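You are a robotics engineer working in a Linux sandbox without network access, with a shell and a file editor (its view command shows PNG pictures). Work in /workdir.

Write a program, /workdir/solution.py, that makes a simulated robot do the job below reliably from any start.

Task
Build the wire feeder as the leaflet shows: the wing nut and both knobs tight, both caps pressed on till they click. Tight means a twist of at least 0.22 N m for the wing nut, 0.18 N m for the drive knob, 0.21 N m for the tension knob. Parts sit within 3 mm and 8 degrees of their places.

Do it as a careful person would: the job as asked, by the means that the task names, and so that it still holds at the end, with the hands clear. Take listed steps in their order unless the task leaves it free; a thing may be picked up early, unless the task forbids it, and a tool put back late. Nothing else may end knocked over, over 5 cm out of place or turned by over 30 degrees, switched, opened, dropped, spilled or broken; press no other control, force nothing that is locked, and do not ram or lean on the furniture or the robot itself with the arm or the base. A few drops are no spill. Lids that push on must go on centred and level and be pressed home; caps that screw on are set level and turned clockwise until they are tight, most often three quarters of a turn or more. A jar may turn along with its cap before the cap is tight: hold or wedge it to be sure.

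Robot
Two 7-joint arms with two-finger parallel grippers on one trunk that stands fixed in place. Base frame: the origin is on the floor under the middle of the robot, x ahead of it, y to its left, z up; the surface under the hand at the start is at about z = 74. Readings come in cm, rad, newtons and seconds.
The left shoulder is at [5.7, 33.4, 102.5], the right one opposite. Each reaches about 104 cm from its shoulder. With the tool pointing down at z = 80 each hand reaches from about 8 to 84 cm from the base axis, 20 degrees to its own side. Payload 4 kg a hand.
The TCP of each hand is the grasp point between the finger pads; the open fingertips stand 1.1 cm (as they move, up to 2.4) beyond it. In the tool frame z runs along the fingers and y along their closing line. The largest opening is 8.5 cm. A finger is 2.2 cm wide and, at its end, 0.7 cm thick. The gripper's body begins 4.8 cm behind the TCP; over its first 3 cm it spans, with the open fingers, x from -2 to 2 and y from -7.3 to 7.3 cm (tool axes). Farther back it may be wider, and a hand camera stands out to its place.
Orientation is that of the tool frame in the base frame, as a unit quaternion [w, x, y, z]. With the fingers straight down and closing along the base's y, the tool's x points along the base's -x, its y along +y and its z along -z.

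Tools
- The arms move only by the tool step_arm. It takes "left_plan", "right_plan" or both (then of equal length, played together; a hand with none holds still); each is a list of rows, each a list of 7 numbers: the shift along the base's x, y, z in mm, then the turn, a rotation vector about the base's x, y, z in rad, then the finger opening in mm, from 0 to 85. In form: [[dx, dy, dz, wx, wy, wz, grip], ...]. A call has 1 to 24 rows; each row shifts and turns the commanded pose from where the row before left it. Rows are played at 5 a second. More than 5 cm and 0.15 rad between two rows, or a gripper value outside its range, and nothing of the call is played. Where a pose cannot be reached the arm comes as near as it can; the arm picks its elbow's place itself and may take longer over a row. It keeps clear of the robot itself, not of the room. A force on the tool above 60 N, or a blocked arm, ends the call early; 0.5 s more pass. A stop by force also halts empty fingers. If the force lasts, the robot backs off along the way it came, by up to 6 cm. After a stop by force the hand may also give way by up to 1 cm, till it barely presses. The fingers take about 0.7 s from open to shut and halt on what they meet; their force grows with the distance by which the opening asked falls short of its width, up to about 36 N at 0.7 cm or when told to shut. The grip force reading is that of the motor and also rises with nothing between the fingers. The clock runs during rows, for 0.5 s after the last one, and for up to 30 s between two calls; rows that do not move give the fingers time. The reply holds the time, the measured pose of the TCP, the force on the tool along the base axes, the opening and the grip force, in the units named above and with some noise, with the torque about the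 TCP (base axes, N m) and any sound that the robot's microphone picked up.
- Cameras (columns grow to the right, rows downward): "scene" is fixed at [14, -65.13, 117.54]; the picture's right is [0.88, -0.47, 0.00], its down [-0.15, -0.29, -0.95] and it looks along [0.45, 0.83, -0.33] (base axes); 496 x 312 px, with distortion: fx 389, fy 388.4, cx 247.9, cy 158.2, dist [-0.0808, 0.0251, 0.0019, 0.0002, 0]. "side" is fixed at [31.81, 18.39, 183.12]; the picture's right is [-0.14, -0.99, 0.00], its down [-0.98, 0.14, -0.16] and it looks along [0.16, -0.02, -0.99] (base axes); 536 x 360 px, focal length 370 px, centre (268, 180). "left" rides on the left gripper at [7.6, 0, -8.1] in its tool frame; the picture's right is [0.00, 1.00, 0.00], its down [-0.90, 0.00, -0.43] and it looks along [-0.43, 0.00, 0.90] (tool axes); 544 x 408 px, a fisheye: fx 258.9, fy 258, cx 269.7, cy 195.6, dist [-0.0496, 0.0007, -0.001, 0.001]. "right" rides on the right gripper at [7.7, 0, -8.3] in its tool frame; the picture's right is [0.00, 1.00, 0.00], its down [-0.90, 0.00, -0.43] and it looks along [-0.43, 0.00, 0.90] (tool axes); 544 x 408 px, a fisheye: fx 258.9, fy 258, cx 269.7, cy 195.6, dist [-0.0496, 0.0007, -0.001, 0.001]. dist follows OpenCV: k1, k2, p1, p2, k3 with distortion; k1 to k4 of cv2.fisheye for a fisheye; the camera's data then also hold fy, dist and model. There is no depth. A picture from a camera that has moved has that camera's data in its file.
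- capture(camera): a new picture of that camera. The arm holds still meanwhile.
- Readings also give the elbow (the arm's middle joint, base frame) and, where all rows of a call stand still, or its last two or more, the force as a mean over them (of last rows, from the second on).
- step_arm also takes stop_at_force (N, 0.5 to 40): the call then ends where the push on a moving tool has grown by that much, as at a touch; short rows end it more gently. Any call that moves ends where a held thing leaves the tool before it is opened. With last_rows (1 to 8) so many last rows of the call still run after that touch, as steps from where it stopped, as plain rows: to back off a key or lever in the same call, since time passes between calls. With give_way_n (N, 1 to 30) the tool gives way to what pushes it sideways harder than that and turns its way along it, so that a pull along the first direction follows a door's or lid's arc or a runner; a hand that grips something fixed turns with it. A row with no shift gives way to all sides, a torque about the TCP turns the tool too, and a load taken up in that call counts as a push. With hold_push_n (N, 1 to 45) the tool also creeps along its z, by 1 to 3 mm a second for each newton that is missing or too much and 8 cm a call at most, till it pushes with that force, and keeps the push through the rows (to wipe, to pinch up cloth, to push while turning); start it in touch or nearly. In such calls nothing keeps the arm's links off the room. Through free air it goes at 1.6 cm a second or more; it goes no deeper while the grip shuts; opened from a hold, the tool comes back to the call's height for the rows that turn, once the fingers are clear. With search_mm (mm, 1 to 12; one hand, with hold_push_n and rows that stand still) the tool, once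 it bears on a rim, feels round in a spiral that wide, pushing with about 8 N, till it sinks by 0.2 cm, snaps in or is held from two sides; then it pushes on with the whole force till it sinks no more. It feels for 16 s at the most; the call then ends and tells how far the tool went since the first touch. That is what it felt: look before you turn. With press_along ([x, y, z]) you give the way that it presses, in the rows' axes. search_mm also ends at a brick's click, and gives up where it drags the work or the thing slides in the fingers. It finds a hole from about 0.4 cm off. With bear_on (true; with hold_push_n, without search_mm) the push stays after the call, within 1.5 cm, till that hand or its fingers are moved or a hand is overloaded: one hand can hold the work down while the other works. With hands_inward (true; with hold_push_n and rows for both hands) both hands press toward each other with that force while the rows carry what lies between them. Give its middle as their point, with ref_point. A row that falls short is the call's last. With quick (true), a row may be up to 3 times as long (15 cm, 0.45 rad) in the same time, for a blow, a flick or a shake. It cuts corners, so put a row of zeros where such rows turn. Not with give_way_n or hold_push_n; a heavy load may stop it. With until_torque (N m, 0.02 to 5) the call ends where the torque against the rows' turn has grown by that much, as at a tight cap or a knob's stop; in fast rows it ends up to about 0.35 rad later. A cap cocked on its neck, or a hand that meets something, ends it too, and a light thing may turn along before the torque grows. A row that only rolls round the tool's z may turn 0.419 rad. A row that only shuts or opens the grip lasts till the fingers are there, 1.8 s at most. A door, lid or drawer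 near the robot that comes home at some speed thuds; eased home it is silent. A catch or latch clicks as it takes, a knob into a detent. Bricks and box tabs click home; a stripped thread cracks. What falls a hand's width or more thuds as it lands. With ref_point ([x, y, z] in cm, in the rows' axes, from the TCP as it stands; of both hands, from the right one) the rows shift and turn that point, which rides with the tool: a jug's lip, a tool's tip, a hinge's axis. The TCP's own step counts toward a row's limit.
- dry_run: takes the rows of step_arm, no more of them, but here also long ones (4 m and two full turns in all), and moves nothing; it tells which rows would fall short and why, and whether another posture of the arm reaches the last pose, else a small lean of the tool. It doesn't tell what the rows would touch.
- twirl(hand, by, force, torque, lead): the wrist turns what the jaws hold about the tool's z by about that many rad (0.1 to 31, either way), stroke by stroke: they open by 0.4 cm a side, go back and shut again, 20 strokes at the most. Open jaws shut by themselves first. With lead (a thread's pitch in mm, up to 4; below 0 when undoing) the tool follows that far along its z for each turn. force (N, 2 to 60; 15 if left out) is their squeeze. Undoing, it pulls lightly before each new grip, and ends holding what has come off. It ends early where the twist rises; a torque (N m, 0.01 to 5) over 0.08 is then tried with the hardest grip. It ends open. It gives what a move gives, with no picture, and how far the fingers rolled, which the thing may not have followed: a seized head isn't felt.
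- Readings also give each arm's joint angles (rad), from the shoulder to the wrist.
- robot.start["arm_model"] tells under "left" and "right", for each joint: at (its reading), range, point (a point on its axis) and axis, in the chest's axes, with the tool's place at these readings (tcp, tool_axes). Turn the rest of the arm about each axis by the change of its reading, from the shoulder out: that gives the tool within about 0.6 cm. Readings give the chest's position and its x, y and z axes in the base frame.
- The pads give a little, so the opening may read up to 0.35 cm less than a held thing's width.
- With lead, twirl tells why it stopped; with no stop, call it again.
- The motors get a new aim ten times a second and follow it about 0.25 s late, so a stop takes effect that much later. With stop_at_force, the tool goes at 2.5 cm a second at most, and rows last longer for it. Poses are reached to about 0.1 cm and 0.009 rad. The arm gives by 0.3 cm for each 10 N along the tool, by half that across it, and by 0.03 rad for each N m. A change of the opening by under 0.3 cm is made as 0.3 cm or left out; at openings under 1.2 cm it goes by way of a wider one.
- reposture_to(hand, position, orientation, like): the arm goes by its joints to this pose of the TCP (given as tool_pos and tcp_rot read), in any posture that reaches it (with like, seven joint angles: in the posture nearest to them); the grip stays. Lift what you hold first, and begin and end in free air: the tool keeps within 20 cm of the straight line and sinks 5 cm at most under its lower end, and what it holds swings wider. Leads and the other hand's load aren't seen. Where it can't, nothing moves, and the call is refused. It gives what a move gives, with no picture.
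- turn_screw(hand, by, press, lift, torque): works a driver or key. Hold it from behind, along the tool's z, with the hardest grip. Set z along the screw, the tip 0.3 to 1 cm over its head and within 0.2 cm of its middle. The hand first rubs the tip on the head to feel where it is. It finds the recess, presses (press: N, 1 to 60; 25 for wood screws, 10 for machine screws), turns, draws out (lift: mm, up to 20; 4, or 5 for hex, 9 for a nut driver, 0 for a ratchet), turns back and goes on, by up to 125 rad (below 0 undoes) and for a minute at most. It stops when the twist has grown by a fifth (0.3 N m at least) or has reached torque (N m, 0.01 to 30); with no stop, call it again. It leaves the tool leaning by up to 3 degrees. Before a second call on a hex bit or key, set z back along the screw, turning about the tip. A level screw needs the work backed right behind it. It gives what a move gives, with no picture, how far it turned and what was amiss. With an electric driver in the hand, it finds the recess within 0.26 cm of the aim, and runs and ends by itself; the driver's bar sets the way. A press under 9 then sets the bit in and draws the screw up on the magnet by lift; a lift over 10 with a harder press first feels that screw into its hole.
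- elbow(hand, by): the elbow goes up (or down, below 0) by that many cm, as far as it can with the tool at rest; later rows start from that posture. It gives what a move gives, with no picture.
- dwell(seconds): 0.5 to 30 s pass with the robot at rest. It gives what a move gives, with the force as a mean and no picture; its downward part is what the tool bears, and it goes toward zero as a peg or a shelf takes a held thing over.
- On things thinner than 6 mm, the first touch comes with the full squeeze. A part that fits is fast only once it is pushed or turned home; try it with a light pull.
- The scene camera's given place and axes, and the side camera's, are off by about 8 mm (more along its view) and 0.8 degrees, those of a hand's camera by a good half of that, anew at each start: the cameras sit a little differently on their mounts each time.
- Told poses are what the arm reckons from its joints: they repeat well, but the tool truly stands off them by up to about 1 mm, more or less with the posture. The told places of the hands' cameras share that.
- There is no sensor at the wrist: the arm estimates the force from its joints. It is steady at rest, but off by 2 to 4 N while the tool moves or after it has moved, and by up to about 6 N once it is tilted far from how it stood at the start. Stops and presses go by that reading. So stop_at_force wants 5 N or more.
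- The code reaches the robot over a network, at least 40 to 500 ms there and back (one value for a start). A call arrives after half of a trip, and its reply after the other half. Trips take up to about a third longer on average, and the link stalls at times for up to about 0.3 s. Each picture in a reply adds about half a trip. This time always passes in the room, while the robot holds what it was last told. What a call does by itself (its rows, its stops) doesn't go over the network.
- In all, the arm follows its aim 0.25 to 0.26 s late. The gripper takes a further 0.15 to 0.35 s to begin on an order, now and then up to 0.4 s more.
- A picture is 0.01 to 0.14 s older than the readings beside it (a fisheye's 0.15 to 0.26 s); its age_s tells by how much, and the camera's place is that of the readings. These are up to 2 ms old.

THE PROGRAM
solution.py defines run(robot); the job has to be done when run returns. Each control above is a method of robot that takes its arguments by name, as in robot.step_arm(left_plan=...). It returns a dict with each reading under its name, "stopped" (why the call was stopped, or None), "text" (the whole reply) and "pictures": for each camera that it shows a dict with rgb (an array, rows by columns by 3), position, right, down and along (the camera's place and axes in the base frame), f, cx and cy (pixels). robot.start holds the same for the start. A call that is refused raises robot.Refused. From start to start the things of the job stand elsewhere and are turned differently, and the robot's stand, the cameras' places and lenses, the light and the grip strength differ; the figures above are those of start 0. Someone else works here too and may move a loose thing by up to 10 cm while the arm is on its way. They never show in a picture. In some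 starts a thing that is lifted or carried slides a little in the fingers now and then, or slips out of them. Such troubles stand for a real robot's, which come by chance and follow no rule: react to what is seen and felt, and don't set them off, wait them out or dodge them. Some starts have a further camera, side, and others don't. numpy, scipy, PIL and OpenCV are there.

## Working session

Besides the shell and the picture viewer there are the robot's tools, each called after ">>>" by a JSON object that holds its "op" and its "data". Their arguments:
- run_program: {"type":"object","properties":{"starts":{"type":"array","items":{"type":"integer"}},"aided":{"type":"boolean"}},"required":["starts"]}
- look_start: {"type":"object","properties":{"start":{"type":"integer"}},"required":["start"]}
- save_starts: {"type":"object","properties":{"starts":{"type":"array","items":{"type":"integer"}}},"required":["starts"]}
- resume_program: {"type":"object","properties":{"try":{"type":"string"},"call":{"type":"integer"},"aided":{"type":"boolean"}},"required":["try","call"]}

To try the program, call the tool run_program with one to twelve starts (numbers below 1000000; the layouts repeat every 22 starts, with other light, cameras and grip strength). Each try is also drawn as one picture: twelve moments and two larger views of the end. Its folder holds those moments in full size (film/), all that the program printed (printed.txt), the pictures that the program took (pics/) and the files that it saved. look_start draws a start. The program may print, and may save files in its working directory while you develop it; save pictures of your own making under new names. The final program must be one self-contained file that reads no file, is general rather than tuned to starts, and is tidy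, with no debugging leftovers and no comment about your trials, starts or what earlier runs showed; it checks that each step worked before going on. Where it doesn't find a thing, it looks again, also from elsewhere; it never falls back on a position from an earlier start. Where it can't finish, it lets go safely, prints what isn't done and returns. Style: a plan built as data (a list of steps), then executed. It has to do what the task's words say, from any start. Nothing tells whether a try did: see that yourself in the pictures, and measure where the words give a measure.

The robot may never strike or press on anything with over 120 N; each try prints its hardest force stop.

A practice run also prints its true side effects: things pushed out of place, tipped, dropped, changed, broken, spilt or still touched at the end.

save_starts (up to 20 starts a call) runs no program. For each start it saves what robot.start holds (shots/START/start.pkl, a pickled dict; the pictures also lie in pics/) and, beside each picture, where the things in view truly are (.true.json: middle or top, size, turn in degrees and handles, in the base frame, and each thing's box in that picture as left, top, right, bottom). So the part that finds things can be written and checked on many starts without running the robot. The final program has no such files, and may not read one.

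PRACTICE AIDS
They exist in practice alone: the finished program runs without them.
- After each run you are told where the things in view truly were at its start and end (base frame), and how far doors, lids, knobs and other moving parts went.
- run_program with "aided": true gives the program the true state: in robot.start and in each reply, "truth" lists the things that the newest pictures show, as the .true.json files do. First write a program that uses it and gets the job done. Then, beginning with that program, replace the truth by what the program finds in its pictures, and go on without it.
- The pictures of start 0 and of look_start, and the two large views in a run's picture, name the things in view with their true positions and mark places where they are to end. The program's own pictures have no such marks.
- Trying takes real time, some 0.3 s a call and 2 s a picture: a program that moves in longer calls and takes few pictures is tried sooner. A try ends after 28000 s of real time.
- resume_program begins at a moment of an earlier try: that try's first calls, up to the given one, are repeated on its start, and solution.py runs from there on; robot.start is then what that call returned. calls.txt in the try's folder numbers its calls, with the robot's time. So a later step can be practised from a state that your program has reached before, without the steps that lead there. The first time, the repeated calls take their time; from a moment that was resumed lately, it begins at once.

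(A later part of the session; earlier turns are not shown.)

```bash
cd /workdir; ls; ls src dev; wc -l src/*.py; cat dev/mk.sh; cat dev/log.sh; cat dev/ed.py
```

```text
__pycache__
data
dev
dump.py
dump.txt
pics
runs
shots
solution.py
src
start0
dev:
__pycache__
cal0.pkl
cal1.pkl
cal1.py
cal2.py
cam.py
ed.py
geo.py
hand.py
leaf.py
lib.py
log.sh
mk.sh
mv.py
mv2.py
parts.py
pics.py
pins.py
t_cal.py
t_dim.py
t_fail.py
t_fing.py
t_match.py
t_nut.py
t_plan.py
t_plate.py
t_survey.py
v1.py
v2.py
v3.py

src:
a_head.py
b_shapes.py
c_vision.py
d_bench.py
e_hand.py
f_plan.py
g_build.py
z_debug.py
   62 src/a_head.py
  261 src/b_shapes.py
  288 src/c_vision.py
  155 src/d_bench.py
  191 src/e_hand.py
  221 src/f_plan.py
  352 src/g_build.py
   82 src/z_debug.py
 1612 total
#!/bin/bash
cd /workdir; if [ "$1" = final ]; then cat src/[a-y]_*.py > solution.py; else cat src/*.py > solution.py; fi; python3 -m py_compile solution.py && wc -l solution.py
#!/bin/bash
# log.sh RUN_startN [grep pattern]
f=$(ls -d /workdir/runs/$1* | head -1)/log.txt
sed -e 's/np.float64//g; s/array//g; s/step_arm //; s/stop_at_force/saf/; s/hold_push_n/push/' $f | grep -E "${2:-.}" | cut -c1-${3:-200}
import re
def sub(f,a,b,n=1):
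    f='/workdir/src/'+f+'.py'; s=open(f).read(); assert a in s,(f,a); open(f,'w').write(s.replace(a,b,n))
def span(f,a,b,new):
    f='/workdir/src/'+f+'.py'; s=open(f).read(); i=s.index(a); j=s.index(b,i+1) if b else len(s); open(f,'w').write(s[:i]+new+s[j:])
```

```bash
cd /workdir; cat src/a_head.py src/b_shapes.py
```

```text
"""Builds the wire feeder of the leaflet from the loose parts on the table.

Lengths are in cm, forces in N, torques in N m and angles in degrees. A pose is a 4 x 4 matrix.
"""
from dataclasses import dataclass, replace
from functools import cached_property, lru_cache
from itertools import islice

import cv2
import numpy as np
from scipy.ndimage import gaussian_filter1d, maximum_filter1d
from scipy.optimize import least_squares, linear_sum_assignment
from scipy.spatial import ConvexHull
from scipy.spatial.transform import Rotation

TABLE = 74.0          # height of the table top
PLATE = 4.8           # height of the feeder's top plate over the table


class Trouble(Exception):
    """A step did not work out as it should."""


# ---------------------------------------------------------------- poses

def shift(x=0.0, y=0.0, z=0.0):
    pose = np.eye(4)
    pose[:3, 3] = x, y, z
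    return pose


def turn(x=0.0, y=0.0, z=0.0):
    """A turn by this rotation vector."""
    pose = np.eye(4)
    pose[:3, :3] = cv2.Rodrigues(np.radians([x, y, z]))[0]
    return pose


def inverse(pose):
    return np.linalg.inv(pose)


def carried(pose, points):
    return np.asarray(points) @ pose[:3, :3].T + pose[:3, 3]


def heading(pose):
    """The turn about the vertical of a pose whose y axis is level."""
    return np.degrees(np.arctan2(-pose[0, 1], pose[1, 1]))


def wrapped(angle, period=360):
    return (angle + period / 2) % period - period / 2


def length(vector):
    return np.linalg.norm(vector, axis=-1)


def unit(vector):
    return vector / (length(vector)[..., None] + 1e-12)


# ---------------------------------------------------------------- shapes

def ring(radius, z, x=0.0, y=0.0):
    angle = np.radians(np.arange(0, 360, 12))
    return np.c_[x + radius * np.cos(angle), y + radius * np.sin(angle), np.full(len(angle), z)]


def turned(*profile, at=(0.0, 0.0)):
    """Corners of a solid of revolution; the profile lists (radius, height)."""
    return np.vstack([ring(radius, z, *at) for radius, z in profile])


def cylinder(radius, bottom, top, at=(0.0, 0.0)):
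    return turned((radius, bottom), (radius, top), at=at)


def prism(outline, bottom, top):
    return np.array([(x, y, z) for z in (bottom, top) for x, y in outline], float)


def box(xs, ys, zs):
    return prism([(x, y) for x in xs for y in ys], *zs)


def square(side, z):
    return np.array([(-1, -1, 0), (1, -1, 0), (1, 1, 0), (-1, 1, 0)]) * side / 2 + (0, 0, z)


class Shape:
    """Convex solids, each given by its corners, with loops (rims of holes) drawn on their faces.

    A loop runs anticlockwise when seen from outside.
    """

    def __init__(self, solids, loops=(), spacing=0.15):
        self.solids, self.loops, self.spacing = solids, loops, spacing
        self.corners = np.vstack(solids)
        self.middle = (self.corners.min(0) + self.corners.max(0)) / 2
        self.size = np.sort(np.ptp(self.corners, axis=0))[::-1]
        self.hulls = [ConvexHull(solid) for solid in solids]
        self.planes = [np.unique(hull.equations.round(6), axis=0) for hull in self.hulls]

    def contains(self, points):
        return np.any([(points @ p[:, :3].T + p[:, 3]).max(1) < -0.01 for p in self.planes], axis=0)

    def hides(self, points, eye, margin=-0.02):
        """Which points lie behind this shape, grown by the margin, as seen from the eye."""
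        hidden = np.zeros(len(points), bool)
        for planes in self.planes:
            outside = points @ planes[:, :3].T + planes[:, 3] - margin
            rate = (eye - points) @ planes[:, :3].T + 1e-12
            crossing = -outside / rate
            enter = np.where(rate < 0, crossing, 0).max(1).clip(0)
            hidden |= enter < np.where(rate > 0, crossing, 1).min(1).clip(None, 1)
        return hidden

    def along_lines(self, lines):
        samples = []
        for a, b, *normals in lines:
            count = max(1, round(length(b - a) / self.spacing))
            samples += [(a + (b - a) * (i + 0.5) / count, unit(b - a), *normals) for i in range(count)]
        return np.array(samples).reshape(-1, 4, 3)

    @cached_property
    def wires(self):
        """For each solid: points along its edges, with their directions and the normals of the two faces."""
        wires = []
        for hull in self.hulls:
            normals = hull.equations[:, :3]
            wires.append(self.along_lines([(*hull.points[np.delete(hull.simplices[i], k)], normals[i], normals[j])
                                           for i, others in enumerate(hull.neighbors) for k, j in enumerate(others)
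                                           if i < j and normals[i] @ normals[j] < 0.9999]))
        return wires

    @cached_property
    def skins(self):
        """For each solid: its corners and points along its edges."""
        return [np.vstack([solid, wire[:, 0]]) if len(solid) < 30 else solid for solid, wire in zip(self.solids, self.wires)]

    @cached_property
    def edges(self):
        """The wires that lie on the outside and the loops, with marks for sharp edges and for loops."""
        lines = []
        for loop in self.loops:
            normal = unit(np.cross(loop[1] - loop[0], loop[2] - loop[1]))
            lines += [(a, b, normal, normal) for a, b in zip(loop, np.roll(loop, 1, 0))]
        point, along, first, second = np.vstack([*self.wires, self.along_lines(lines)]).transpose(1, 0, 2)
        step, cosine = 0.05 * (first - second), (first * second).sum(1)
        flush = (self.contains(point + step) | self.contains(point - step)) & (cosine < 0.5)
        flush &= ~self.contains(point + 0.05 * (first + second))
        keep = ~flush & ~self.contains(point)
        return point[keep], along[keep], first[keep], second[keep], cosine[keep] < 0.75, cosine[keep] > 0.9999

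    def outline(self, eye):
        """Points and directions of the edges that show from the eye, and which of them belong to loops."""
        point, along, first, second, sharp, looped = self.edges
        sight = eye - point
        facing = (sight * first).sum(1) > 0, (sight * second).sum(1) > 0
        shown = np.flatnonzero(np.where(sharp | looped, facing[0] | facing[1], facing[0] != facing[1]))
        shown = shown[~self.hides(point[shown], eye)]
        return point[shown], along[shown], looped[shown]


ANY_WAY, ALONG_Y, ALONG_X = tuple(range(0, 360, 15)), (0, 180), (90, 270)     # yaws of the tool over a hold


@dataclass(frozen=True)
class Hold:
    """A place where the fingers may take a part."""
    width: float          # between the fingers
    tip: float            # height of the fingertips over what the part rests on
    yaws: tuple = ANY_WAY
    at: tuple = (0, 0)
    asides: tuple = (0,)  # how far the part may sit from the middle of the pads


@dataclass(eq=False)
class Part:
    """A part in its own frame: z runs up its bore from the face that it rests on."""
    name: str
    shape: Shape
    tint: tuple           # its colour: logarithms of red over green and of blue over green
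    holds: list           # it is fitted by the first; the others serve to move it on the table
    period: float = 0     # it looks the same after this turn about z; 0 if it is round
    tumbles: tuple = ()   # the other ways in which it can lie: its tilt, and its roll about its own z

    def resting(self, attitude):
        """The part, turned like this and set on a surface at height 0."""
        return shift(z=-carried(attitude, self.shape.corners)[:, 2].min()) @ attitude

    @cached_property
    def attitudes(self):
        """Upright comes first; in the others its top is tipped toward -x."""
        return [self.resting(turn(y=-tilt) @ turn(z=roll)) for tilt, roll in ((0, 0), *self.tumbles)]

    def attitude_near(self, pose):
        return max(self.attitudes, key=lambda attitude: attitude[2, :3] @ pose[2, :3])

    def middle(self, pose):
        return carried(pose, self.shape.middle)


def washer_shape(radius, height, bore, *more):
    loops = [ring(r, height) for r in (bore, *more)] + [ring(r, 0)[::-1] for r in (bore, *more)]
    return Shape([cylinder(radius, 0, height)], loops)


def knob_shape(stem, head, neck, height, bore):
    return Shape([cylinder(stem, 0, neck), cylinder(head, neck, height)], [ring(bore, height), ring(bore, 0)[::-1]])


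def cap_shape(radius, height, bore):
    dome = turned((radius, 0), (radius, height - 0.35), (0.85 * radius, height - 0.17), (0.5 * radius, height - 0.04),
                  (0.1, height))
    return Shape([dome], [ring(bore, 0)[::-1]])


def guide_shape(*spout):
    """A block with a round spout; its profile lists (radius, x)."""
    tube = carried(shift(z=1.6) @ turn(y=90), turned(*spout))
    return Shape([box((-1.1, 1.1), (-0.8, 0.8), (0, 2.6)), tube], [square(0.85, 0)[::-1]])


def wing_nut_shape():
    wing = prism([(0.7, 0.1), (0.8, 0.1), (1.8, 1.05), (1.8, 1.8), (1.6, 2.0), (1.3, 2.0), (0.7, 1.1)], -0.15, 0.15)
    wings = [carried(turn(z=angle) @ turn(x=90), wing) for angle in (90, -90)]
    return Shape([cylinder(0.8, 0, 1.1), *wings])


def arm_shape():
    """The origin lies in the hole for the stud; the hole for the pivot pin lies along -x."""
    bar = prism([(-9.8, -0.8), (-9.5, -1.1), (0.8, -1.1), (1.1, -0.8), (1.1, 0.8), (0.8, 1.1), (-9.5, 1.1),
                 (-9.8, 0.8)], 0, 1)
    tab = prism([(-6.7, -1.1), (-5.5, -3.8), (-4.9, -4.3), (-4.1, -4.3), (-3.5, -3.8), (-2.3, -1.1)], 0, 1)
    return Shape([bar, tab, cylinder(0.5, 1, 3, at=(-4.5, -3.3))], [ring(0.44, 1), ring(0.44, 1, x=-8.7)], 0.25)


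def spool_shape():
    solids = [cylinder(5, 0, 0.4), cylinder(4.4, 0.4, 4), cylinder(5, 4, 4.4), cylinder(1.7, 4.4, 5.8)]
    return Shape(solids, [ring(4.2, 4.4), ring(2.2, 4.4), ring(0.85, 5.8)], 0.4)


def roll_shape():
    return Shape([turned((1.48, 0), (1.48, 1.1), (1.42, 1.2))], [square(0.85, 1.2), square(0.85, 0)[::-1]], 0.1)


ON_EDGE = ((90, 0),)
CAP_TUMBLES = ((90, 0), (180, 0))
KNOB_TUMBLES = ((66, 0), (90, 0), (180, 0))
GUIDE_TUMBLES = ((90, 90), (90, -90), (180, 0))
NUT_TUMBLES = ((90, 0), (90, 19), (90, -19), (123, 0), (180, 0))

DISC = Part('brake disc', washer_shape(2.2, 1.0, 0.85), (0.34, -0.33), [Hold(4.4, 0.15)], 0, ON_EDGE)
SPOOL = Part('spool', spool_shape(), (0.04, -0.04), [Hold(3.4, 4.65)])
WASHER = Part('spool washer', washer_shape(1.8, 1.0, 0.48), (-0.57, -0.43), [Hold(3.6, 0.15)], 0, ON_EDGE)
SPRING = Part('brake spring', washer_shape(0.86, 2.0, 0.67), (0.05, -0.08), [Hold(1.75, 0.5)], 0, ON_EDGE)
WING_NUT = Part('wing nut', wing_nut_shape(), (0.03, -0.06), [Hold(1.6, 0.3, ALONG_X)], 180, NUT_TUMBLES)
INLET = Part('inlet guide', guide_shape((0.3, -1.1), (0.75, -2.5)), (0.02, -0.07),
             [Hold(1.6, 1.0, ALONG_Y), Hold(3.6, 0.6, ALONG_X, (-0.7, 0))], 360, (*GUIDE_TUMBLES, (90, 180)))
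OUTLET = Part('outlet guide', guide_shape((0.5, 1.1), (0.5, 2.1), (0.25, 2.9)), (0.2, -0.7),
              [Hold(1.6, 1.0, ALONG_Y), Hold(4.0, 0.6, ALONG_X, (0.9, 0))], 360, (*GUIDE_TUMBLES, (90, 0)))
SPACER = Part('shaft spacer', washer_shape(1.1, 1.0, 0.66), (-0.19, 0.34), [Hold(2.2, 0.15)], 0, ON_EDGE)
ROLL = Part('drive roll', roll_shape(), (0.0, 0.0), [Hold(3.0, 0.15)], 90, ON_EDGE)
DRIVE_KNOB = Part('drive knob', knob_shape(0.72, 1.3, 1.4, 2.8, 0.37), (0.0, 0.0), [Hold(2.6, 1.3)], 0, KNOB_TUMBLES)
ARM = Part('pressure arm', arm_shape(), (0.21, -1.0),
           [Hold(2.2, 0.15, ALONG_Y, (-0.5, 0)), Hold(2.2, 0.15, ALONG_Y, (-8.3, 0)),
            Hold(1.0, 1.3, at=(-4.5, -3.3))], 360)
ROLLER = Part('pressure roller', washer_shape(1.45, 1.2, 0.57, 1.19), (0.3, -0.08),
              [Hold(2.9, 0.15, asides=(0.7, -0.7))], 0, ON_EDGE)
PIVOT_CAP = Part('pivot cap', cap_shape(1.0, 1.55, 0.4), (-0.05, 0.05), [Hold(2.0, 0.15)], 0, CAP_TUMBLES)
ROLLER_CAP = Part('roller cap', cap_shape(0.85, 1.4, 0.5), (-0.74, 0.0), [Hold(1.7, 0.15)], 0, CAP_TUMBLES)
TENSION_KNOB = Part('tension knob', knob_shape(0.85, 1.6, 1.55, 3.0, 0.45), (0.9, -0.09), [Hold(3.2, 1.4)], 0, KNOB_TUMBLES)
PARTS = (DISC, SPOOL, WASHER, SPRING, WING_NUT, INLET, OUTLET, SPACER, ROLL, DRIVE_KNOB, ARM, ROLLER, PIVOT_CAP,
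         ROLLER_CAP, TENSION_KNOB)

# The feeder's frame: the origin is in the middle of its top plate, and the wire runs along x.
SPINDLE, INLET_PEG, OUTLET_PEG = (-7.5, 0), (2.8, 0), (11.2, 0)
SHAFT, PIVOT_PIN, ROLLER_PIN, STUD = (7.0, -1.55), (2.8, 4.85), (7.0, 1.55), (11.5, 4.85)
TOP_PLATE = Shape([box((-13.78, 13.78), (-6.97, 6.97), (-0.01, 0))], spacing=0.7)
PINS = Shape([cylinder(0.77, 0, 6.7, SPINDLE), cylinder(0.39, 6.7, 11.2, SPINDLE), cylinder(0.6, 0, 1, SHAFT),
              cylinder(0.4, 1, 3.3, SHAFT), cylinder(0.4, 0, 1.9, PIVOT_PIN), cylinder(0.38, 0, 2.4, STUD),
              box((2.4, 3.2), (-0.4, 0.4), (0, 0.85)), box((10.8, 11.6), (-0.4, 0.4), (0, 0.85))], spacing=0.3)
HOUSING = Shape([box((-14, 14), (-7.2, 7.2), (-PLATE, 0))], spacing=1.0)


def fingertip(opening):
    """How far the fingertips stand beyond the TCP; they swing on links as they open."""
    return np.sqrt(5.71 ** 2 - (opening / 2 - 0.55) ** 2) - 3.25


@lru_cache(maxsize=None)
def finger_shape(opening):
    """Both fingers with their links, in the tool frame."""
    inner, tip = opening / 2, fingertip(opening)
    pad = np.vstack([box((-1.1, 1.1), (inner, inner + 0.75), (tip - 1, tip)),
                     box((-1.1, 1.1), (inner, inner + 1.4), (tip - 3.8, tip - 1))])
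    link = np.vstack([box((-1.4, 1.4), (inner, inner + 2.3), (tip - 4.6, tip - 3.8)),
                      box((-1.9, 1.9), (1, min(7.3, inner + 4.6)), (-7.5, -5.8))])
    return Shape([solid * (1, side, 1) for solid in (pad, link) for side in (1, -1)], spacing=0.4)


def pad_edges(opening):
    """Points and directions of those edges of the finger pads that stand out in a hand's picture."""
    inner, tip = opening / 2, fingertip(opening)
    path = np.array([(-1, inner, tip - 3.2), (-1, inner, tip), (1, inner, tip), (1, inner + 0.75, tip)])
    samples = [((a + (b - a) * part) * (1, side, 1), unit(b - a) * (1, side, 1))
               for side in (1, -1) for a, b in zip(path, path[1:]) for part in np.linspace(0.25, 0.75, 6)]
    return np.array(samples).transpose(1, 0, 2)


PALM = Shape([box((-2, 2), (-4.3, 4.3), (-10, -4.8))])
HAND = Shape([*PALM.solids, box((-4, 4), (-4, 4), (-31, -10)), box((-5.6, -2), (-3, 3), (-11.8, -8.2)),
              box((2, 9.6), (-1.6, 1.6), (-11.5, -7.5)), box((2, 7.6), (-4.5, 4.5), (-16, -13.8))], spacing=1.0)


@lru_cache(maxsize=None)
def hand_points(opening):
    """Points all over the hand, in the tool frame."""
    palm = [(x, y, -4.8) for x in np.linspace(-2, 2, 9) for y in np.linspace(-4, 4, 17)]
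    return np.vstack([*finger_shape(opening).skins, *HAND.skins, palm])
```

```bash
cd /workdir; cat src/c_vision.py src/d_bench.py
```

```text
# ---------------------------------------------------------------- vision

WOOD_TINT = np.array([0.18, -0.31])     # the table is the colour reference in every picture
FINGER_ROW = 225                        # the gripper fills the picture below this row
SLIDE, LIFT, SPIN, LEAN = (0, 1), (2,), (5,), (3, 4)     # freedoms of a fit


def nudge(change):
    return shift(*change[:3]) @ turn(*change[3:])


def nudged(pose, change, pivot):
    """The pose, moved by a shift and a turn (base axes) about the pivot."""
    return shift(*pivot) @ nudge(change) @ shift(*-pivot) @ pose


class View:
    """A picture of a hand's fisheye camera, with the tool's pose and opening at that moment."""

    def __init__(self, picture, tool, opening, mount):
        self.rgb, self.tool, self.opening = np.asarray(picture['rgb']), tool, opening
        self.focal, self.centre = np.array([picture['f'], picture['fy']]), np.array([picture['cx'], picture['cy']])
        self.dist = np.array(picture['dist'], float)
        axes = np.transpose([picture[key] for key in ('right', 'down', 'along')])
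        self.told = shift(*picture['position'])
        self.told[:3, :3] = Rotation.from_matrix(axes).as_matrix()
        self.mounted(mount)

    def mounted(self, mount):
        """Corrects the told place of the camera by how it sits on its mount."""
        self.camera = self.told @ nudge(mount)
        self.eye = self.camera[:3, 3]
        return self

    def project(self, points):
        local = (np.asarray(points) - self.eye) @ self.camera[:3, :3]
        radius = length(local[..., :2]) + 1e-12
        angle = np.arctan2(radius, local[..., 2])
        bent = angle * np.polyval([*self.dist[::-1], 1], angle ** 2)
        return local[..., :2] * (bent / radius)[..., None] * self.focal + self.centre

    def back_project(self, pixel, z):
        flat = cv2.fisheye.undistortPoints(((pixel - self.centre) / self.focal)[None, None], np.eye(3), self.dist)
        ray = self.camera[:3, :3] @ [*flat[0, 0], 1]
        return self.eye + ray * (z - self.eye[2]) / min(ray[2], -0.01)

    def scale(self, point):
        """Pixels to a centimetre."""
        return self.focal[0] / length(point - self.eye)

    def in_frame(self, pixels, last_row=400):
        row = pixels[..., 1]
        return (length(pixels - self.centre) < 0.98 * self.focal[0]) & (row > 3) & (row < last_row)

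    @staticmethod
    def sample(image, pixels):
        pixels = pixels.astype(np.float32)
        return cv2.remap(image, pixels[..., 0], pixels[..., 1], cv2.INTER_LINEAR)

    @cached_property
    def tones(self):
        """For each pixel: its tint, and its brightness over the table's, as logarithms."""
        smooth = cv2.GaussianBlur(self.rgb.astype(np.float32), (0, 0), 0.8)
        red, green, blue = np.log(smooth + 6).transpose(2, 0, 1)
        tones = np.dstack([red - green, blue - green, green])
        wood = (length(tones[..., :2] - WOOD_TINT) < 0.2) & (green > 3.8) & (smooth[..., 0] < 245)
        if wood.sum() > 500:
            tones -= np.median(tones[wood], axis=0) - (*WOOD_TINT, 0)
        glaring = (smooth[..., 0] > 245) & (smooth[..., 2] < 238) & (tones[..., 1] < -0.08)
        tones[glaring, 0] = tones[glaring, 0].clip(WOOD_TINT[0])
        glaring &= smooth[..., 1] > 245
        tones[glaring, 1] = tones[glaring, 1].clip(None, WOOD_TINT[1])
        return tones

    @cached_property
    def things(self):
        """1 where the picture shows something other than bare table."""
        differs = length((self.tones[..., :2] - WOOD_TINT) / (0.09, 0.14)) > 1
        return cv2.morphologyEx(differs.astype(np.uint8), cv2.MORPH_OPEN, np.ones((2, 2)))

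    @cached_property
    def slopes(self):
        smooth = cv2.GaussianBlur(np.log(self.rgb.astype(np.float32) + 30), (0, 0), 0.7)
        mixed = np.dstack([smooth.mean(2), 1.5 * (smooth[..., 0] - smooth[..., 1]), 1.5 * (smooth[..., 2] - smooth[..., 1])])
        return [cv2.Sobel(mixed, cv2.CV_32F, *order, scale=1 / 8) for order in ((1, 0), (0, 1))]

    @cached_property
    def light(self):
        return (self.rgb.astype(np.float32) / 255) ** 2.2

    def pixels_and_normals(self, pose, point, along):
        pixel = self.project(carried(pose, point))
        return pixel, unit(self.project(carried(pose, point + 0.01 * along)) - pixel)[:, ::-1] * (1, -1)

    def edges_of(self, shape, pose, others=()):
        """The shape's edge points that show, with their pixels, their normals in the picture and their loop marks."""
        point, along, looped = shape.outline(carried(inverse(pose), self.eye))
        pixel, normal = self.pixels_and_normals(pose, point, along)
        point, shown = carried(pose, point), self.in_frame(pixel)
        for other, place in [(finger_shape(round(self.opening, 1)), self.tool), (PALM, self.tool), *others]:
            back = inverse(place)
            shown &= ~other.hides(carried(back, point), carried(back, self.eye), 0.1)
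        return point[shown], pixel[shown], normal[shown], looped[shown]

    def edge_strength(self, pixel, normal, offsets=np.zeros((1, 2))):
        """How clearly, from 0 to 1, each of these edge points shows in the picture at each offset."""
        dx, dy = (self.sample(slope, pixel + offsets[:, None]) for slope in self.slopes)
        nx, ny = normal[:, :1], normal[:, 1:]
        across = (length(dx * nx + dy * ny) - length(dy * nx - dx * ny)).clip(0)
        return across / (across + 0.035)

    def nearest_edges(self, pixel, normal, reach):
        """Where the picture's edges cross these normals, and which ones were found."""
        steps = np.arange(-reach - 1.5, reach + 1.51, 0.25)
        line = pixel[:, None] + normal[:, None] * steps[:, None]
        tangent = normal[:, None, ::-1] * (1, -1)
        profile = sum(self.sample(self.light, line + side * tangent) for side in (-0.7, 0, 0.7)) / 3
        slope = length(gaussian_filter1d(profile, 2.5, axis=1, order=1)) * 4
        left, middle, right = slope[:, 5:-7], slope[:, 6:-6], slope[:, 7:-5]
        peaks = (middle >= left) & (middle > right)
        best = (peaks * middle / (1 + (steps[6:-6] / reach) ** 2)).argmax(1)
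        left, middle, right, found = (a[np.arange(len(pixel)), best] for a in (left, middle, right, peaks))
        offset = steps[6:-6][best] + 0.125 * ((left - right) / (left - 2 * middle + right - 1e-9)).clip(-1, 1)
        return pixel + normal * offset[:, None], found & (middle > 0.03 * profile.mean((1, 2)) + 0.002)

    def fit(self, shape, pose, freedoms, others=(), reaches=(3, 2, 1.5, 1.5), stiffness=0.3):
        """Moves the shape by these freedoms till its edges lie on the picture's."""
        basis = np.eye(6)[list(freedoms)] * (1, 1, 1, 20, 20, 20)
        start, total = pose, np.zeros(len(basis))
        pivot = carried(pose, shape.middle)
        for reach in reaches:
            point, pixel, normal, _ = self.edges_of(shape, pose, others)
            if len(point) < 8:
                break
            target, found = self.nearest_edges(pixel, normal, reach)
            error = ((target - pixel) * normal).sum(1)
            moved = [self.project(carried(nudged(np.eye(4), 0.01 * row, pivot), point)) for row in basis]
            rates = np.transpose([((m - pixel) * normal).sum(1) / 0.01 for m in moved])
            step = np.zeros(len(basis))
            for _ in range(6):
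                weight = found / (1 + ((error - rates @ step) / (0.3 * reach)) ** 2)
                step = np.linalg.solve(rates.T * weight @ rates + stiffness * np.eye(len(basis)),
                                       rates.T * weight @ error - stiffness * total)
            total += step
            pose = nudged(start, total @ basis, pivot)
        return pose

    def silhouette(self, shape, pose):
        mask = np.zeros(self.rgb.shape[:2], np.uint8)
        for skin in shape.skins:
            hull = cv2.convexHull((self.project(carried(pose, skin)) * 16).astype(np.int32))
            cv2.fillConvexPoly(mask, hull, 1, shift=4)
        return mask

    def likeness(self, part, pose, others=()):
        """From 0 to 1: how well the part's edges and colour agree with the picture."""
        _, pixel, normal, looped = self.edges_of(part.shape, pose, others)
        inside = self.silhouette(part.shape, pose)
        for other, place in [(finger_shape(round(self.opening, 1)), self.tool), *others]:
            inside &= 1 - self.silhouette(other, place)
        inside = cv2.erode(inside, np.ones((3, 3))) > 0
        if len(pixel) < 8 or inside.sum() < 8:
            return 0.0
        strength = self.edge_strength(pixel, normal)[0]
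        clarity = np.sqrt(strength.mean() * strength[looped if looped.sum() > 8 else slice(None)].mean())
        return clarity * tint_match(part, self.tones[inside][:, :2].mean(0))

    def stands_out(self, part, pose):
        """From 0 to 1: how well the part fills a patch of something that has bare table round it."""
        inside = self.silhouette(part.shape, pose)
        if not inside.any():
            return 0.0
        gap = cv2.distanceTransform(1 - inside, cv2.DIST_L2, 3)
        around = (gap > 1.5) & (gap < 2.5 + 0.4 * self.scale(pose[:3, 3]))
        return self.things[inside > 0].mean() * (1 - self.things[around].mean())

    def search(self, shape, poses, radius, others=(), keep=3):
        """Slides the shape over the picture from each pose; gives the likeliest poses."""
        results = []
        for pose in poses:
            _, pixel, normal, _ = self.edges_of(shape, pose, others)
            if len(pixel) < 8:
                continue
            middle = carried(pose, shape.middle)
            reach = radius * self.scale(middle)
            steps = np.linspace(-reach, reach, 2 * min(10, int(reach / 1.2) + 1) + 1)
            offsets = np.dstack(np.meshgrid(steps, steps)).reshape(-1, 2)
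            every = len(pixel) // 60 + 1
            strength = self.edge_strength(pixel[::every], normal[::every], offsets).mean(1)
            moved = self.back_project(self.project(middle) + offsets[strength.argmax()], middle[2])
            results.append((strength.max(), shift(*moved - middle) @ pose))
        return [pose for _, pose in sorted(results, key=lambda result: -result[0])[:keep]]

    def score(self, part, pose):
        return self.likeness(part, pose) * self.stands_out(part, pose)

    def best_fit(self, part, poses, radius):
        """The best score and pose for a loose part within the radius of one of these poses."""
        spins = part.period or poses[0][2, 2] < 0.99
        fits = [self.fit(part.shape, pose, SLIDE + SPIN if spins else SLIDE)
                for pose in self.search(part.shape, poses, radius)]
        return best_of((self.score(part, pose), pose) for pose in fits)

    def match(self, part, spot, attitudes, radius=1.0):
        """The best score and pose for the part lying on the table near the spot, turned any way."""
        results = []
        for attitude in attitudes:
            period = part.period if abs(attitude[2, 2]) > 0.99 else 360
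            poses = [turn(z=yaw) @ attitude for yaw in np.arange(0, period or 1, min(15, 80 / part.shape.size[0]))]
            poses = [shift(*spot[:2] - carried(pose, part.shape.middle)[:2], TABLE) @ pose for pose in poses]
            results.append(self.best_fit(part, poses, radius))
        return best_of(results)

    def covered_by(self, bodies):
        """1 where these bodies or the fingers are, or nearly."""
        masks = [self.silhouette(*body) for body in [(finger_shape(round(self.opening, 1)), self.tool), *bodies]]
        return cv2.dilate(np.max(masks, axis=0), np.ones((7, 7)))

    def patches(self, known):
        """1 where something other than table and the known bodies shows, with small holes filled."""
        closed = cv2.morphologyEx(self.things, cv2.MORPH_CLOSE, np.ones((3, 3)))
        _, labels, stats, _ = cv2.connectedComponentsWithStats(1 - closed, connectivity=4)
        return (closed | (stats[labels, cv2.CC_STAT_AREA] < 120)) & (1 - self.covered_by(known))

    def sighting(self, pixel, inside):
        spot = self.back_project(np.array(pixel, float), TABLE + 1)
        return spot, inside.sum() / self.scale(spot) ** 2, self.tones[inside & (self.things > 0)][:, :2].mean(0)

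    def blobs(self, known):
        """Place, area and tint of each patch that has bare table all round it."""
        count, labels, stats, middles = cv2.connectedComponentsWithStats(self.patches(known))
        for label in range(1, count):
            if 30 < stats[label, cv2.CC_STAT_AREA] < 20000 and self.things[labels == label].any():
                if self.in_frame(np.argwhere(labels == label)[:, ::-1], 300).all():
                    yield self.sighting(middles[label], labels == label)

    def bulges(self, known):
        """Place, area and tint of each bulge of a patch: that is how a part shows that touches something else."""
        depth = cv2.GaussianBlur(cv2.distanceTransform(self.patches(known), cv2.DIST_L2, 5), (0, 0), 1)
        for pixel in np.argwhere((depth == cv2.dilate(depth, np.ones((9, 9)))) & (depth > 3))[:, ::-1]:
            inside = cv2.circle(np.zeros_like(self.things), pixel.tolist(), int(depth[pixel[1], pixel[0]] + 1), 1, -1) > 0
            if self.in_frame(pixel, 300) and self.things[inside].any():
                yield self.sighting(pixel, inside)


def best_of(results):
    return max(results, key=lambda result: result[0], default=(0.0, None))


def tint_match(part, tint):
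    """From 0 to 1: whether this tint may be the part's, which glare can pale."""
    own = np.array(part.tint)
    strength = np.clip(tint @ own / (own @ own + 1e-6), 0.55, 1.25)
    return float(np.exp(-(length(tint - strength * own) / (0.2 + 0.1 * length(own))) ** 4))


def calibrate(views, feeder):
    """Finds how the camera sits on its mount, and the feeder's pose, from the top plate and the finger pads."""
    values = np.zeros(10)
    spread = np.array([0.3, 0.3, 0.4, 0.3, 0.3, 0.3, 1, 1, 0.02, 2])

    def placed(values):
        return feeder @ shift(*values[6:9]) @ turn(z=values[9])

    def errors(values):
        pose = placed(values)
        misses = np.concatenate([
            ((view.mounted(values[:6]).project(carried(pose if on_plate else view.tool, point)) - target) * normal).sum(1)
            for view, on_plate, point, target, normal in matches]) / (0.3 * reach)
        return np.r_[np.sign(misses) * np.sqrt(np.log1p(misses ** 2)), values / spread]

    for stage, reach in enumerate((14, 8, 4, 3, 2, 1.5)):
        matches, pose = [], placed(values)
        for view in views:
            view.mounted(values[:6])
            point, pixel, normal, _ = view.edges_of(TOP_PLATE, pose, [(PINS, pose)])
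            seen = [(True, carried(inverse(pose), point), pixel, normal, reach)]
            if stage > 2:
                point, along = pad_edges(view.opening)
                seen.append((False, point, *view.pixels_and_normals(view.tool, point, along), 1.5 * reach))
            for on_plate, point, pixel, normal, within in seen:
                if len(point):
                    target, found = view.nearest_edges(pixel, normal, within)
                    matches.append((view, on_plate, point[found], target[found], normal[found]))
        values = least_squares(errors, values, x_scale=spread, ftol=1e-4).x
    return values[:6], placed(values), np.median(np.abs(errors(values)))


# ---------------------------------------------------------------- the bench

CELL = 0.3            # of the map of the table
SURE = 0.3            # the least score at which a part counts as seen


def settled(part, pose):
    """The pose at which the part comes to rest on the table."""
    attitude = part.attitude_near(pose)
    return shift(*pose[:2, 3], TABLE) @ turn(z=heading(pose @ inverse(attitude))) @ attitude


class Bench:
    """What is known of the table: the feeder, the loose and the fitted parts, and where it is bare."""

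    def __init__(self):
        x, y = np.meshgrid(np.arange(12, 110, CELL), np.arange(-70, 70, CELL), indexing='ij')
        self.cells = np.dstack([x, y, np.full_like(x, TABLE)])
        self.bare = np.zeros(x.shape, bool)
        self.gap = np.zeros(x.shape, np.float32)     # distance to what is neither bare nor known; below 0 within it
        self.feeder = None
        self.loose, self.fitted = {}, {}
        self.fallen = {WING_NUT}                     # parts that need not stand upright

    def attitudes(self, part):
        return part.attitudes if part in self.fallen else part.attitudes[:1]

    def cell_of(self, points):
        return (points[..., 1::-1] - self.cells[0, 0, 1::-1]) / CELL

    def assembly(self, feeder):
        """Shapes and poses of the pins and the fitted parts, with the feeder at this pose."""
        return [(PINS, feeder)] + [(part.shape, feeder @ seat) for part, seat in self.fitted.items()]

    def bodies(self, without=()):
        """Shapes and poses of the feeder and of the loose parts but those named."""
        loose = [(part.shape, pose) for part, pose in self.loose.items() if part not in without]
        return [] if self.feeder is None else [(HOUSING, self.feeder), *self.assembly(self.feeder), *loose]

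    def find_feeder(self, views):
        """The rough pose of the top plate, which may be off by half a turn; None if it does not show."""
        votes = np.zeros(self.bare.shape)
        for view in views:
            pixel = view.project(self.cells + (0, 0, PLATE))
            tones = view.sample(view.tones, pixel)
            pale = (length(tones[..., :2]) < 0.17) & (tones[..., 2] > -0.25)
            votes += view.in_frame(pixel, FINGER_ROW) * np.where(pale, 1, -1)
        plate = cv2.morphologyEx((votes > 0).astype(np.uint8), cv2.MORPH_OPEN, np.ones((7, 7)))
        found = []
        for contour in cv2.findContours(plate, cv2.RETR_EXTERNAL, cv2.CHAIN_APPROX_SIMPLE)[0]:
            corners = cv2.boxPoints(cv2.minAreaRect(contour))[:, ::-1] * CELL + self.cells[0, 0, :2]
            short, long = sorted(np.diff(corners[:3], axis=0), key=length)
            pose = shift(*corners.mean(0), TABLE + PLATE) @ turn(z=np.degrees(np.arctan2(long[1], long[0])))
            found.append((4 - length([length(long), length(short)] - TOP_PLATE.size[:2]), pose))
        margin, pose = best_of(found)
        return pose if margin > 0 else None

    def map(self, views, centre=None, radius=16):
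        """Notes where these views show bare table and where something unknown."""
        area = np.ones_like(self.bare) if centre is None else length(self.cells[..., :2] - centre[:2]) < radius
        cells = self.cells[area]
        seen, bare = np.zeros((2, len(cells)), bool)
        for view in views:
            known = view.covered_by(self.bodies())
            pixel = view.project(cells)
            valid = view.in_frame(pixel, FINGER_ROW)
            column, row = pixel[valid].round().astype(int).T
            seen[valid] |= known[row, column] == 0
            bare[valid] |= view.things[row, column] == 0
        self.bare[area] = bare | (self.bare[area] & ~seen)
        covered = np.zeros(self.bare.shape, np.uint8)
        for shape, pose in self.bodies():
            for solid in shape.solids:
                cv2.fillConvexPoly(covered, cv2.convexHull(self.cell_of(carried(pose, solid)).round().astype(np.int32)), 1)
        self.bare |= cv2.dilate(covered, np.ones((5, 5))) > 0
        other = cv2.morphologyEx((~self.bare).astype(np.uint8), cv2.MORPH_OPEN, np.ones((3, 3)))
        self.gap = (cv2.distanceTransform(1 - other, cv2.DIST_L2, 5) - cv2.distanceTransform(other, cv2.DIST_L2, 5)) * CELL

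    def sight(self, views):
        """Finds the loose parts anew in these views."""
        self.loose = {}
        for patches in (View.blobs, View.bulges):
            parts = [part for part in PARTS if part not in self.fitted and part not in self.loose]
            if parts:
                self.loose |= self.tell_apart(parts, [(view, *blob) for view in views for blob in patches(view, self.bodies())])

    def tell_apart(self, parts, blobs):
        """Gives the poses of those of the parts that are among the blobs."""
        patches = []
        for blob in sorted(blobs, key=lambda blob: -blob[0].scale(blob[1])):
            near = [patch for patch in patches if length(patch[0][1] - blob[1]) < 1.2 + 0.3 * np.sqrt(patch[0][2])]
            if near:
                near[0].append(blob)
            else:
                patches.append([blob])
        scores, poses = np.zeros((len(parts), len(patches))), {}
        for i, part in enumerate(parts):
            for j, patch in enumerate(patches):
                alike = [(view, spot) for view, spot, area, tint in patch
                         if 0.2 < area / part.shape.size[:2].prod() < 2 and tint_match(part, tint) > 0.15]
                if alike:
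                    scores[i, j], poses[i, j] = self.agreed(part, alike[:3])
        scores[scores < 0.8 * SURE] = 0
        return {parts[i]: poses[i, j] for i, j in zip(*linear_sum_assignment(-scores)) if scores[i, j]}

    def agreed(self, part, sightings):
        """Score and pose of the part from the first view, checked in the others."""
        view, spot = sightings[0]
        score, pose = view.match(part, spot, self.attitudes(part), 0.8 + 0.15 * part.shape.size[0])
        if score < 0.5 * SURE or len(sightings) == 1:
            return 0.8 * score, pose
        checks = []
        for view, _ in sightings[1:]:
            again = view.fit(part.shape, pose, SLIDE, reaches=(4, 2, 1.5))
            checks.append(view.score(part, again) / (1 + (length(again[:3, 3] - pose[:3, 3]) / 0.5) ** 2))
        return (score + np.mean(checks)) / 2, pose

    def columns(self, without):
        """Each known solid as an upright column: its middle, radius, side planes and top."""
        for shape, pose in self.bodies(without):
            for solid in shape.solids:
                points = carried(pose, solid)
                middle = points[:, :2].mean(0)
                yield middle, length(points[:, :2] - middle).max(), ConvexHull(points[:, :2]).equations, points[:, 2].max()


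class Room:
    """A snapshot of the bench that tells how near points come to the things on it."""

    def __init__(self, bench, without=()):
        self.bench, self.columns = bench, list(bench.columns(without))

    def neighbours(self, points, within):
        """For each thing: the points' level distances from it and their heights over it."""
        cell = self.bench.cell_of(points).round().astype(int).clip(0, np.array(self.bench.gap.shape[::-1]) - 1)
        gap = self.bench.gap[cell[:, 1], cell[:, 0]]
        yield gap, points[:, 2] - TABLE - np.clip(3.5 - 2.2 * gap, 3.5, 15)      # the wider, the taller it may be
        low, high = points[:, :2].min(0) - within, points[:, :2].max(0) + within
        for middle, radius, sides, top in self.columns:
            if (middle + radius > low).all() and (middle - radius < high).all():
                near = points[length(points[:, :2] - middle) < radius + within]
                yield (near[:, :2] @ sides[:, :2].T + sides[:, 2]).max(1), near[:, 2] - top

    def clearance(self, points, enough):
        """The least level distance to anything that is as high as the points."""
        if points[:, 2].min() < TABLE:
            return -1.0
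        return min(distance[height < 0.1].min(initial=enough) for distance, height in self.neighbours(points, enough))

    def lift(self, points, margin):
        """How far the points have to rise to pass over everything with this margin."""
        lowest = min(height[distance < margin].min(initial=np.inf) for distance, height in self.neighbours(points, margin))
        return margin - min(lowest, points[:, 2].min() - TABLE)
```

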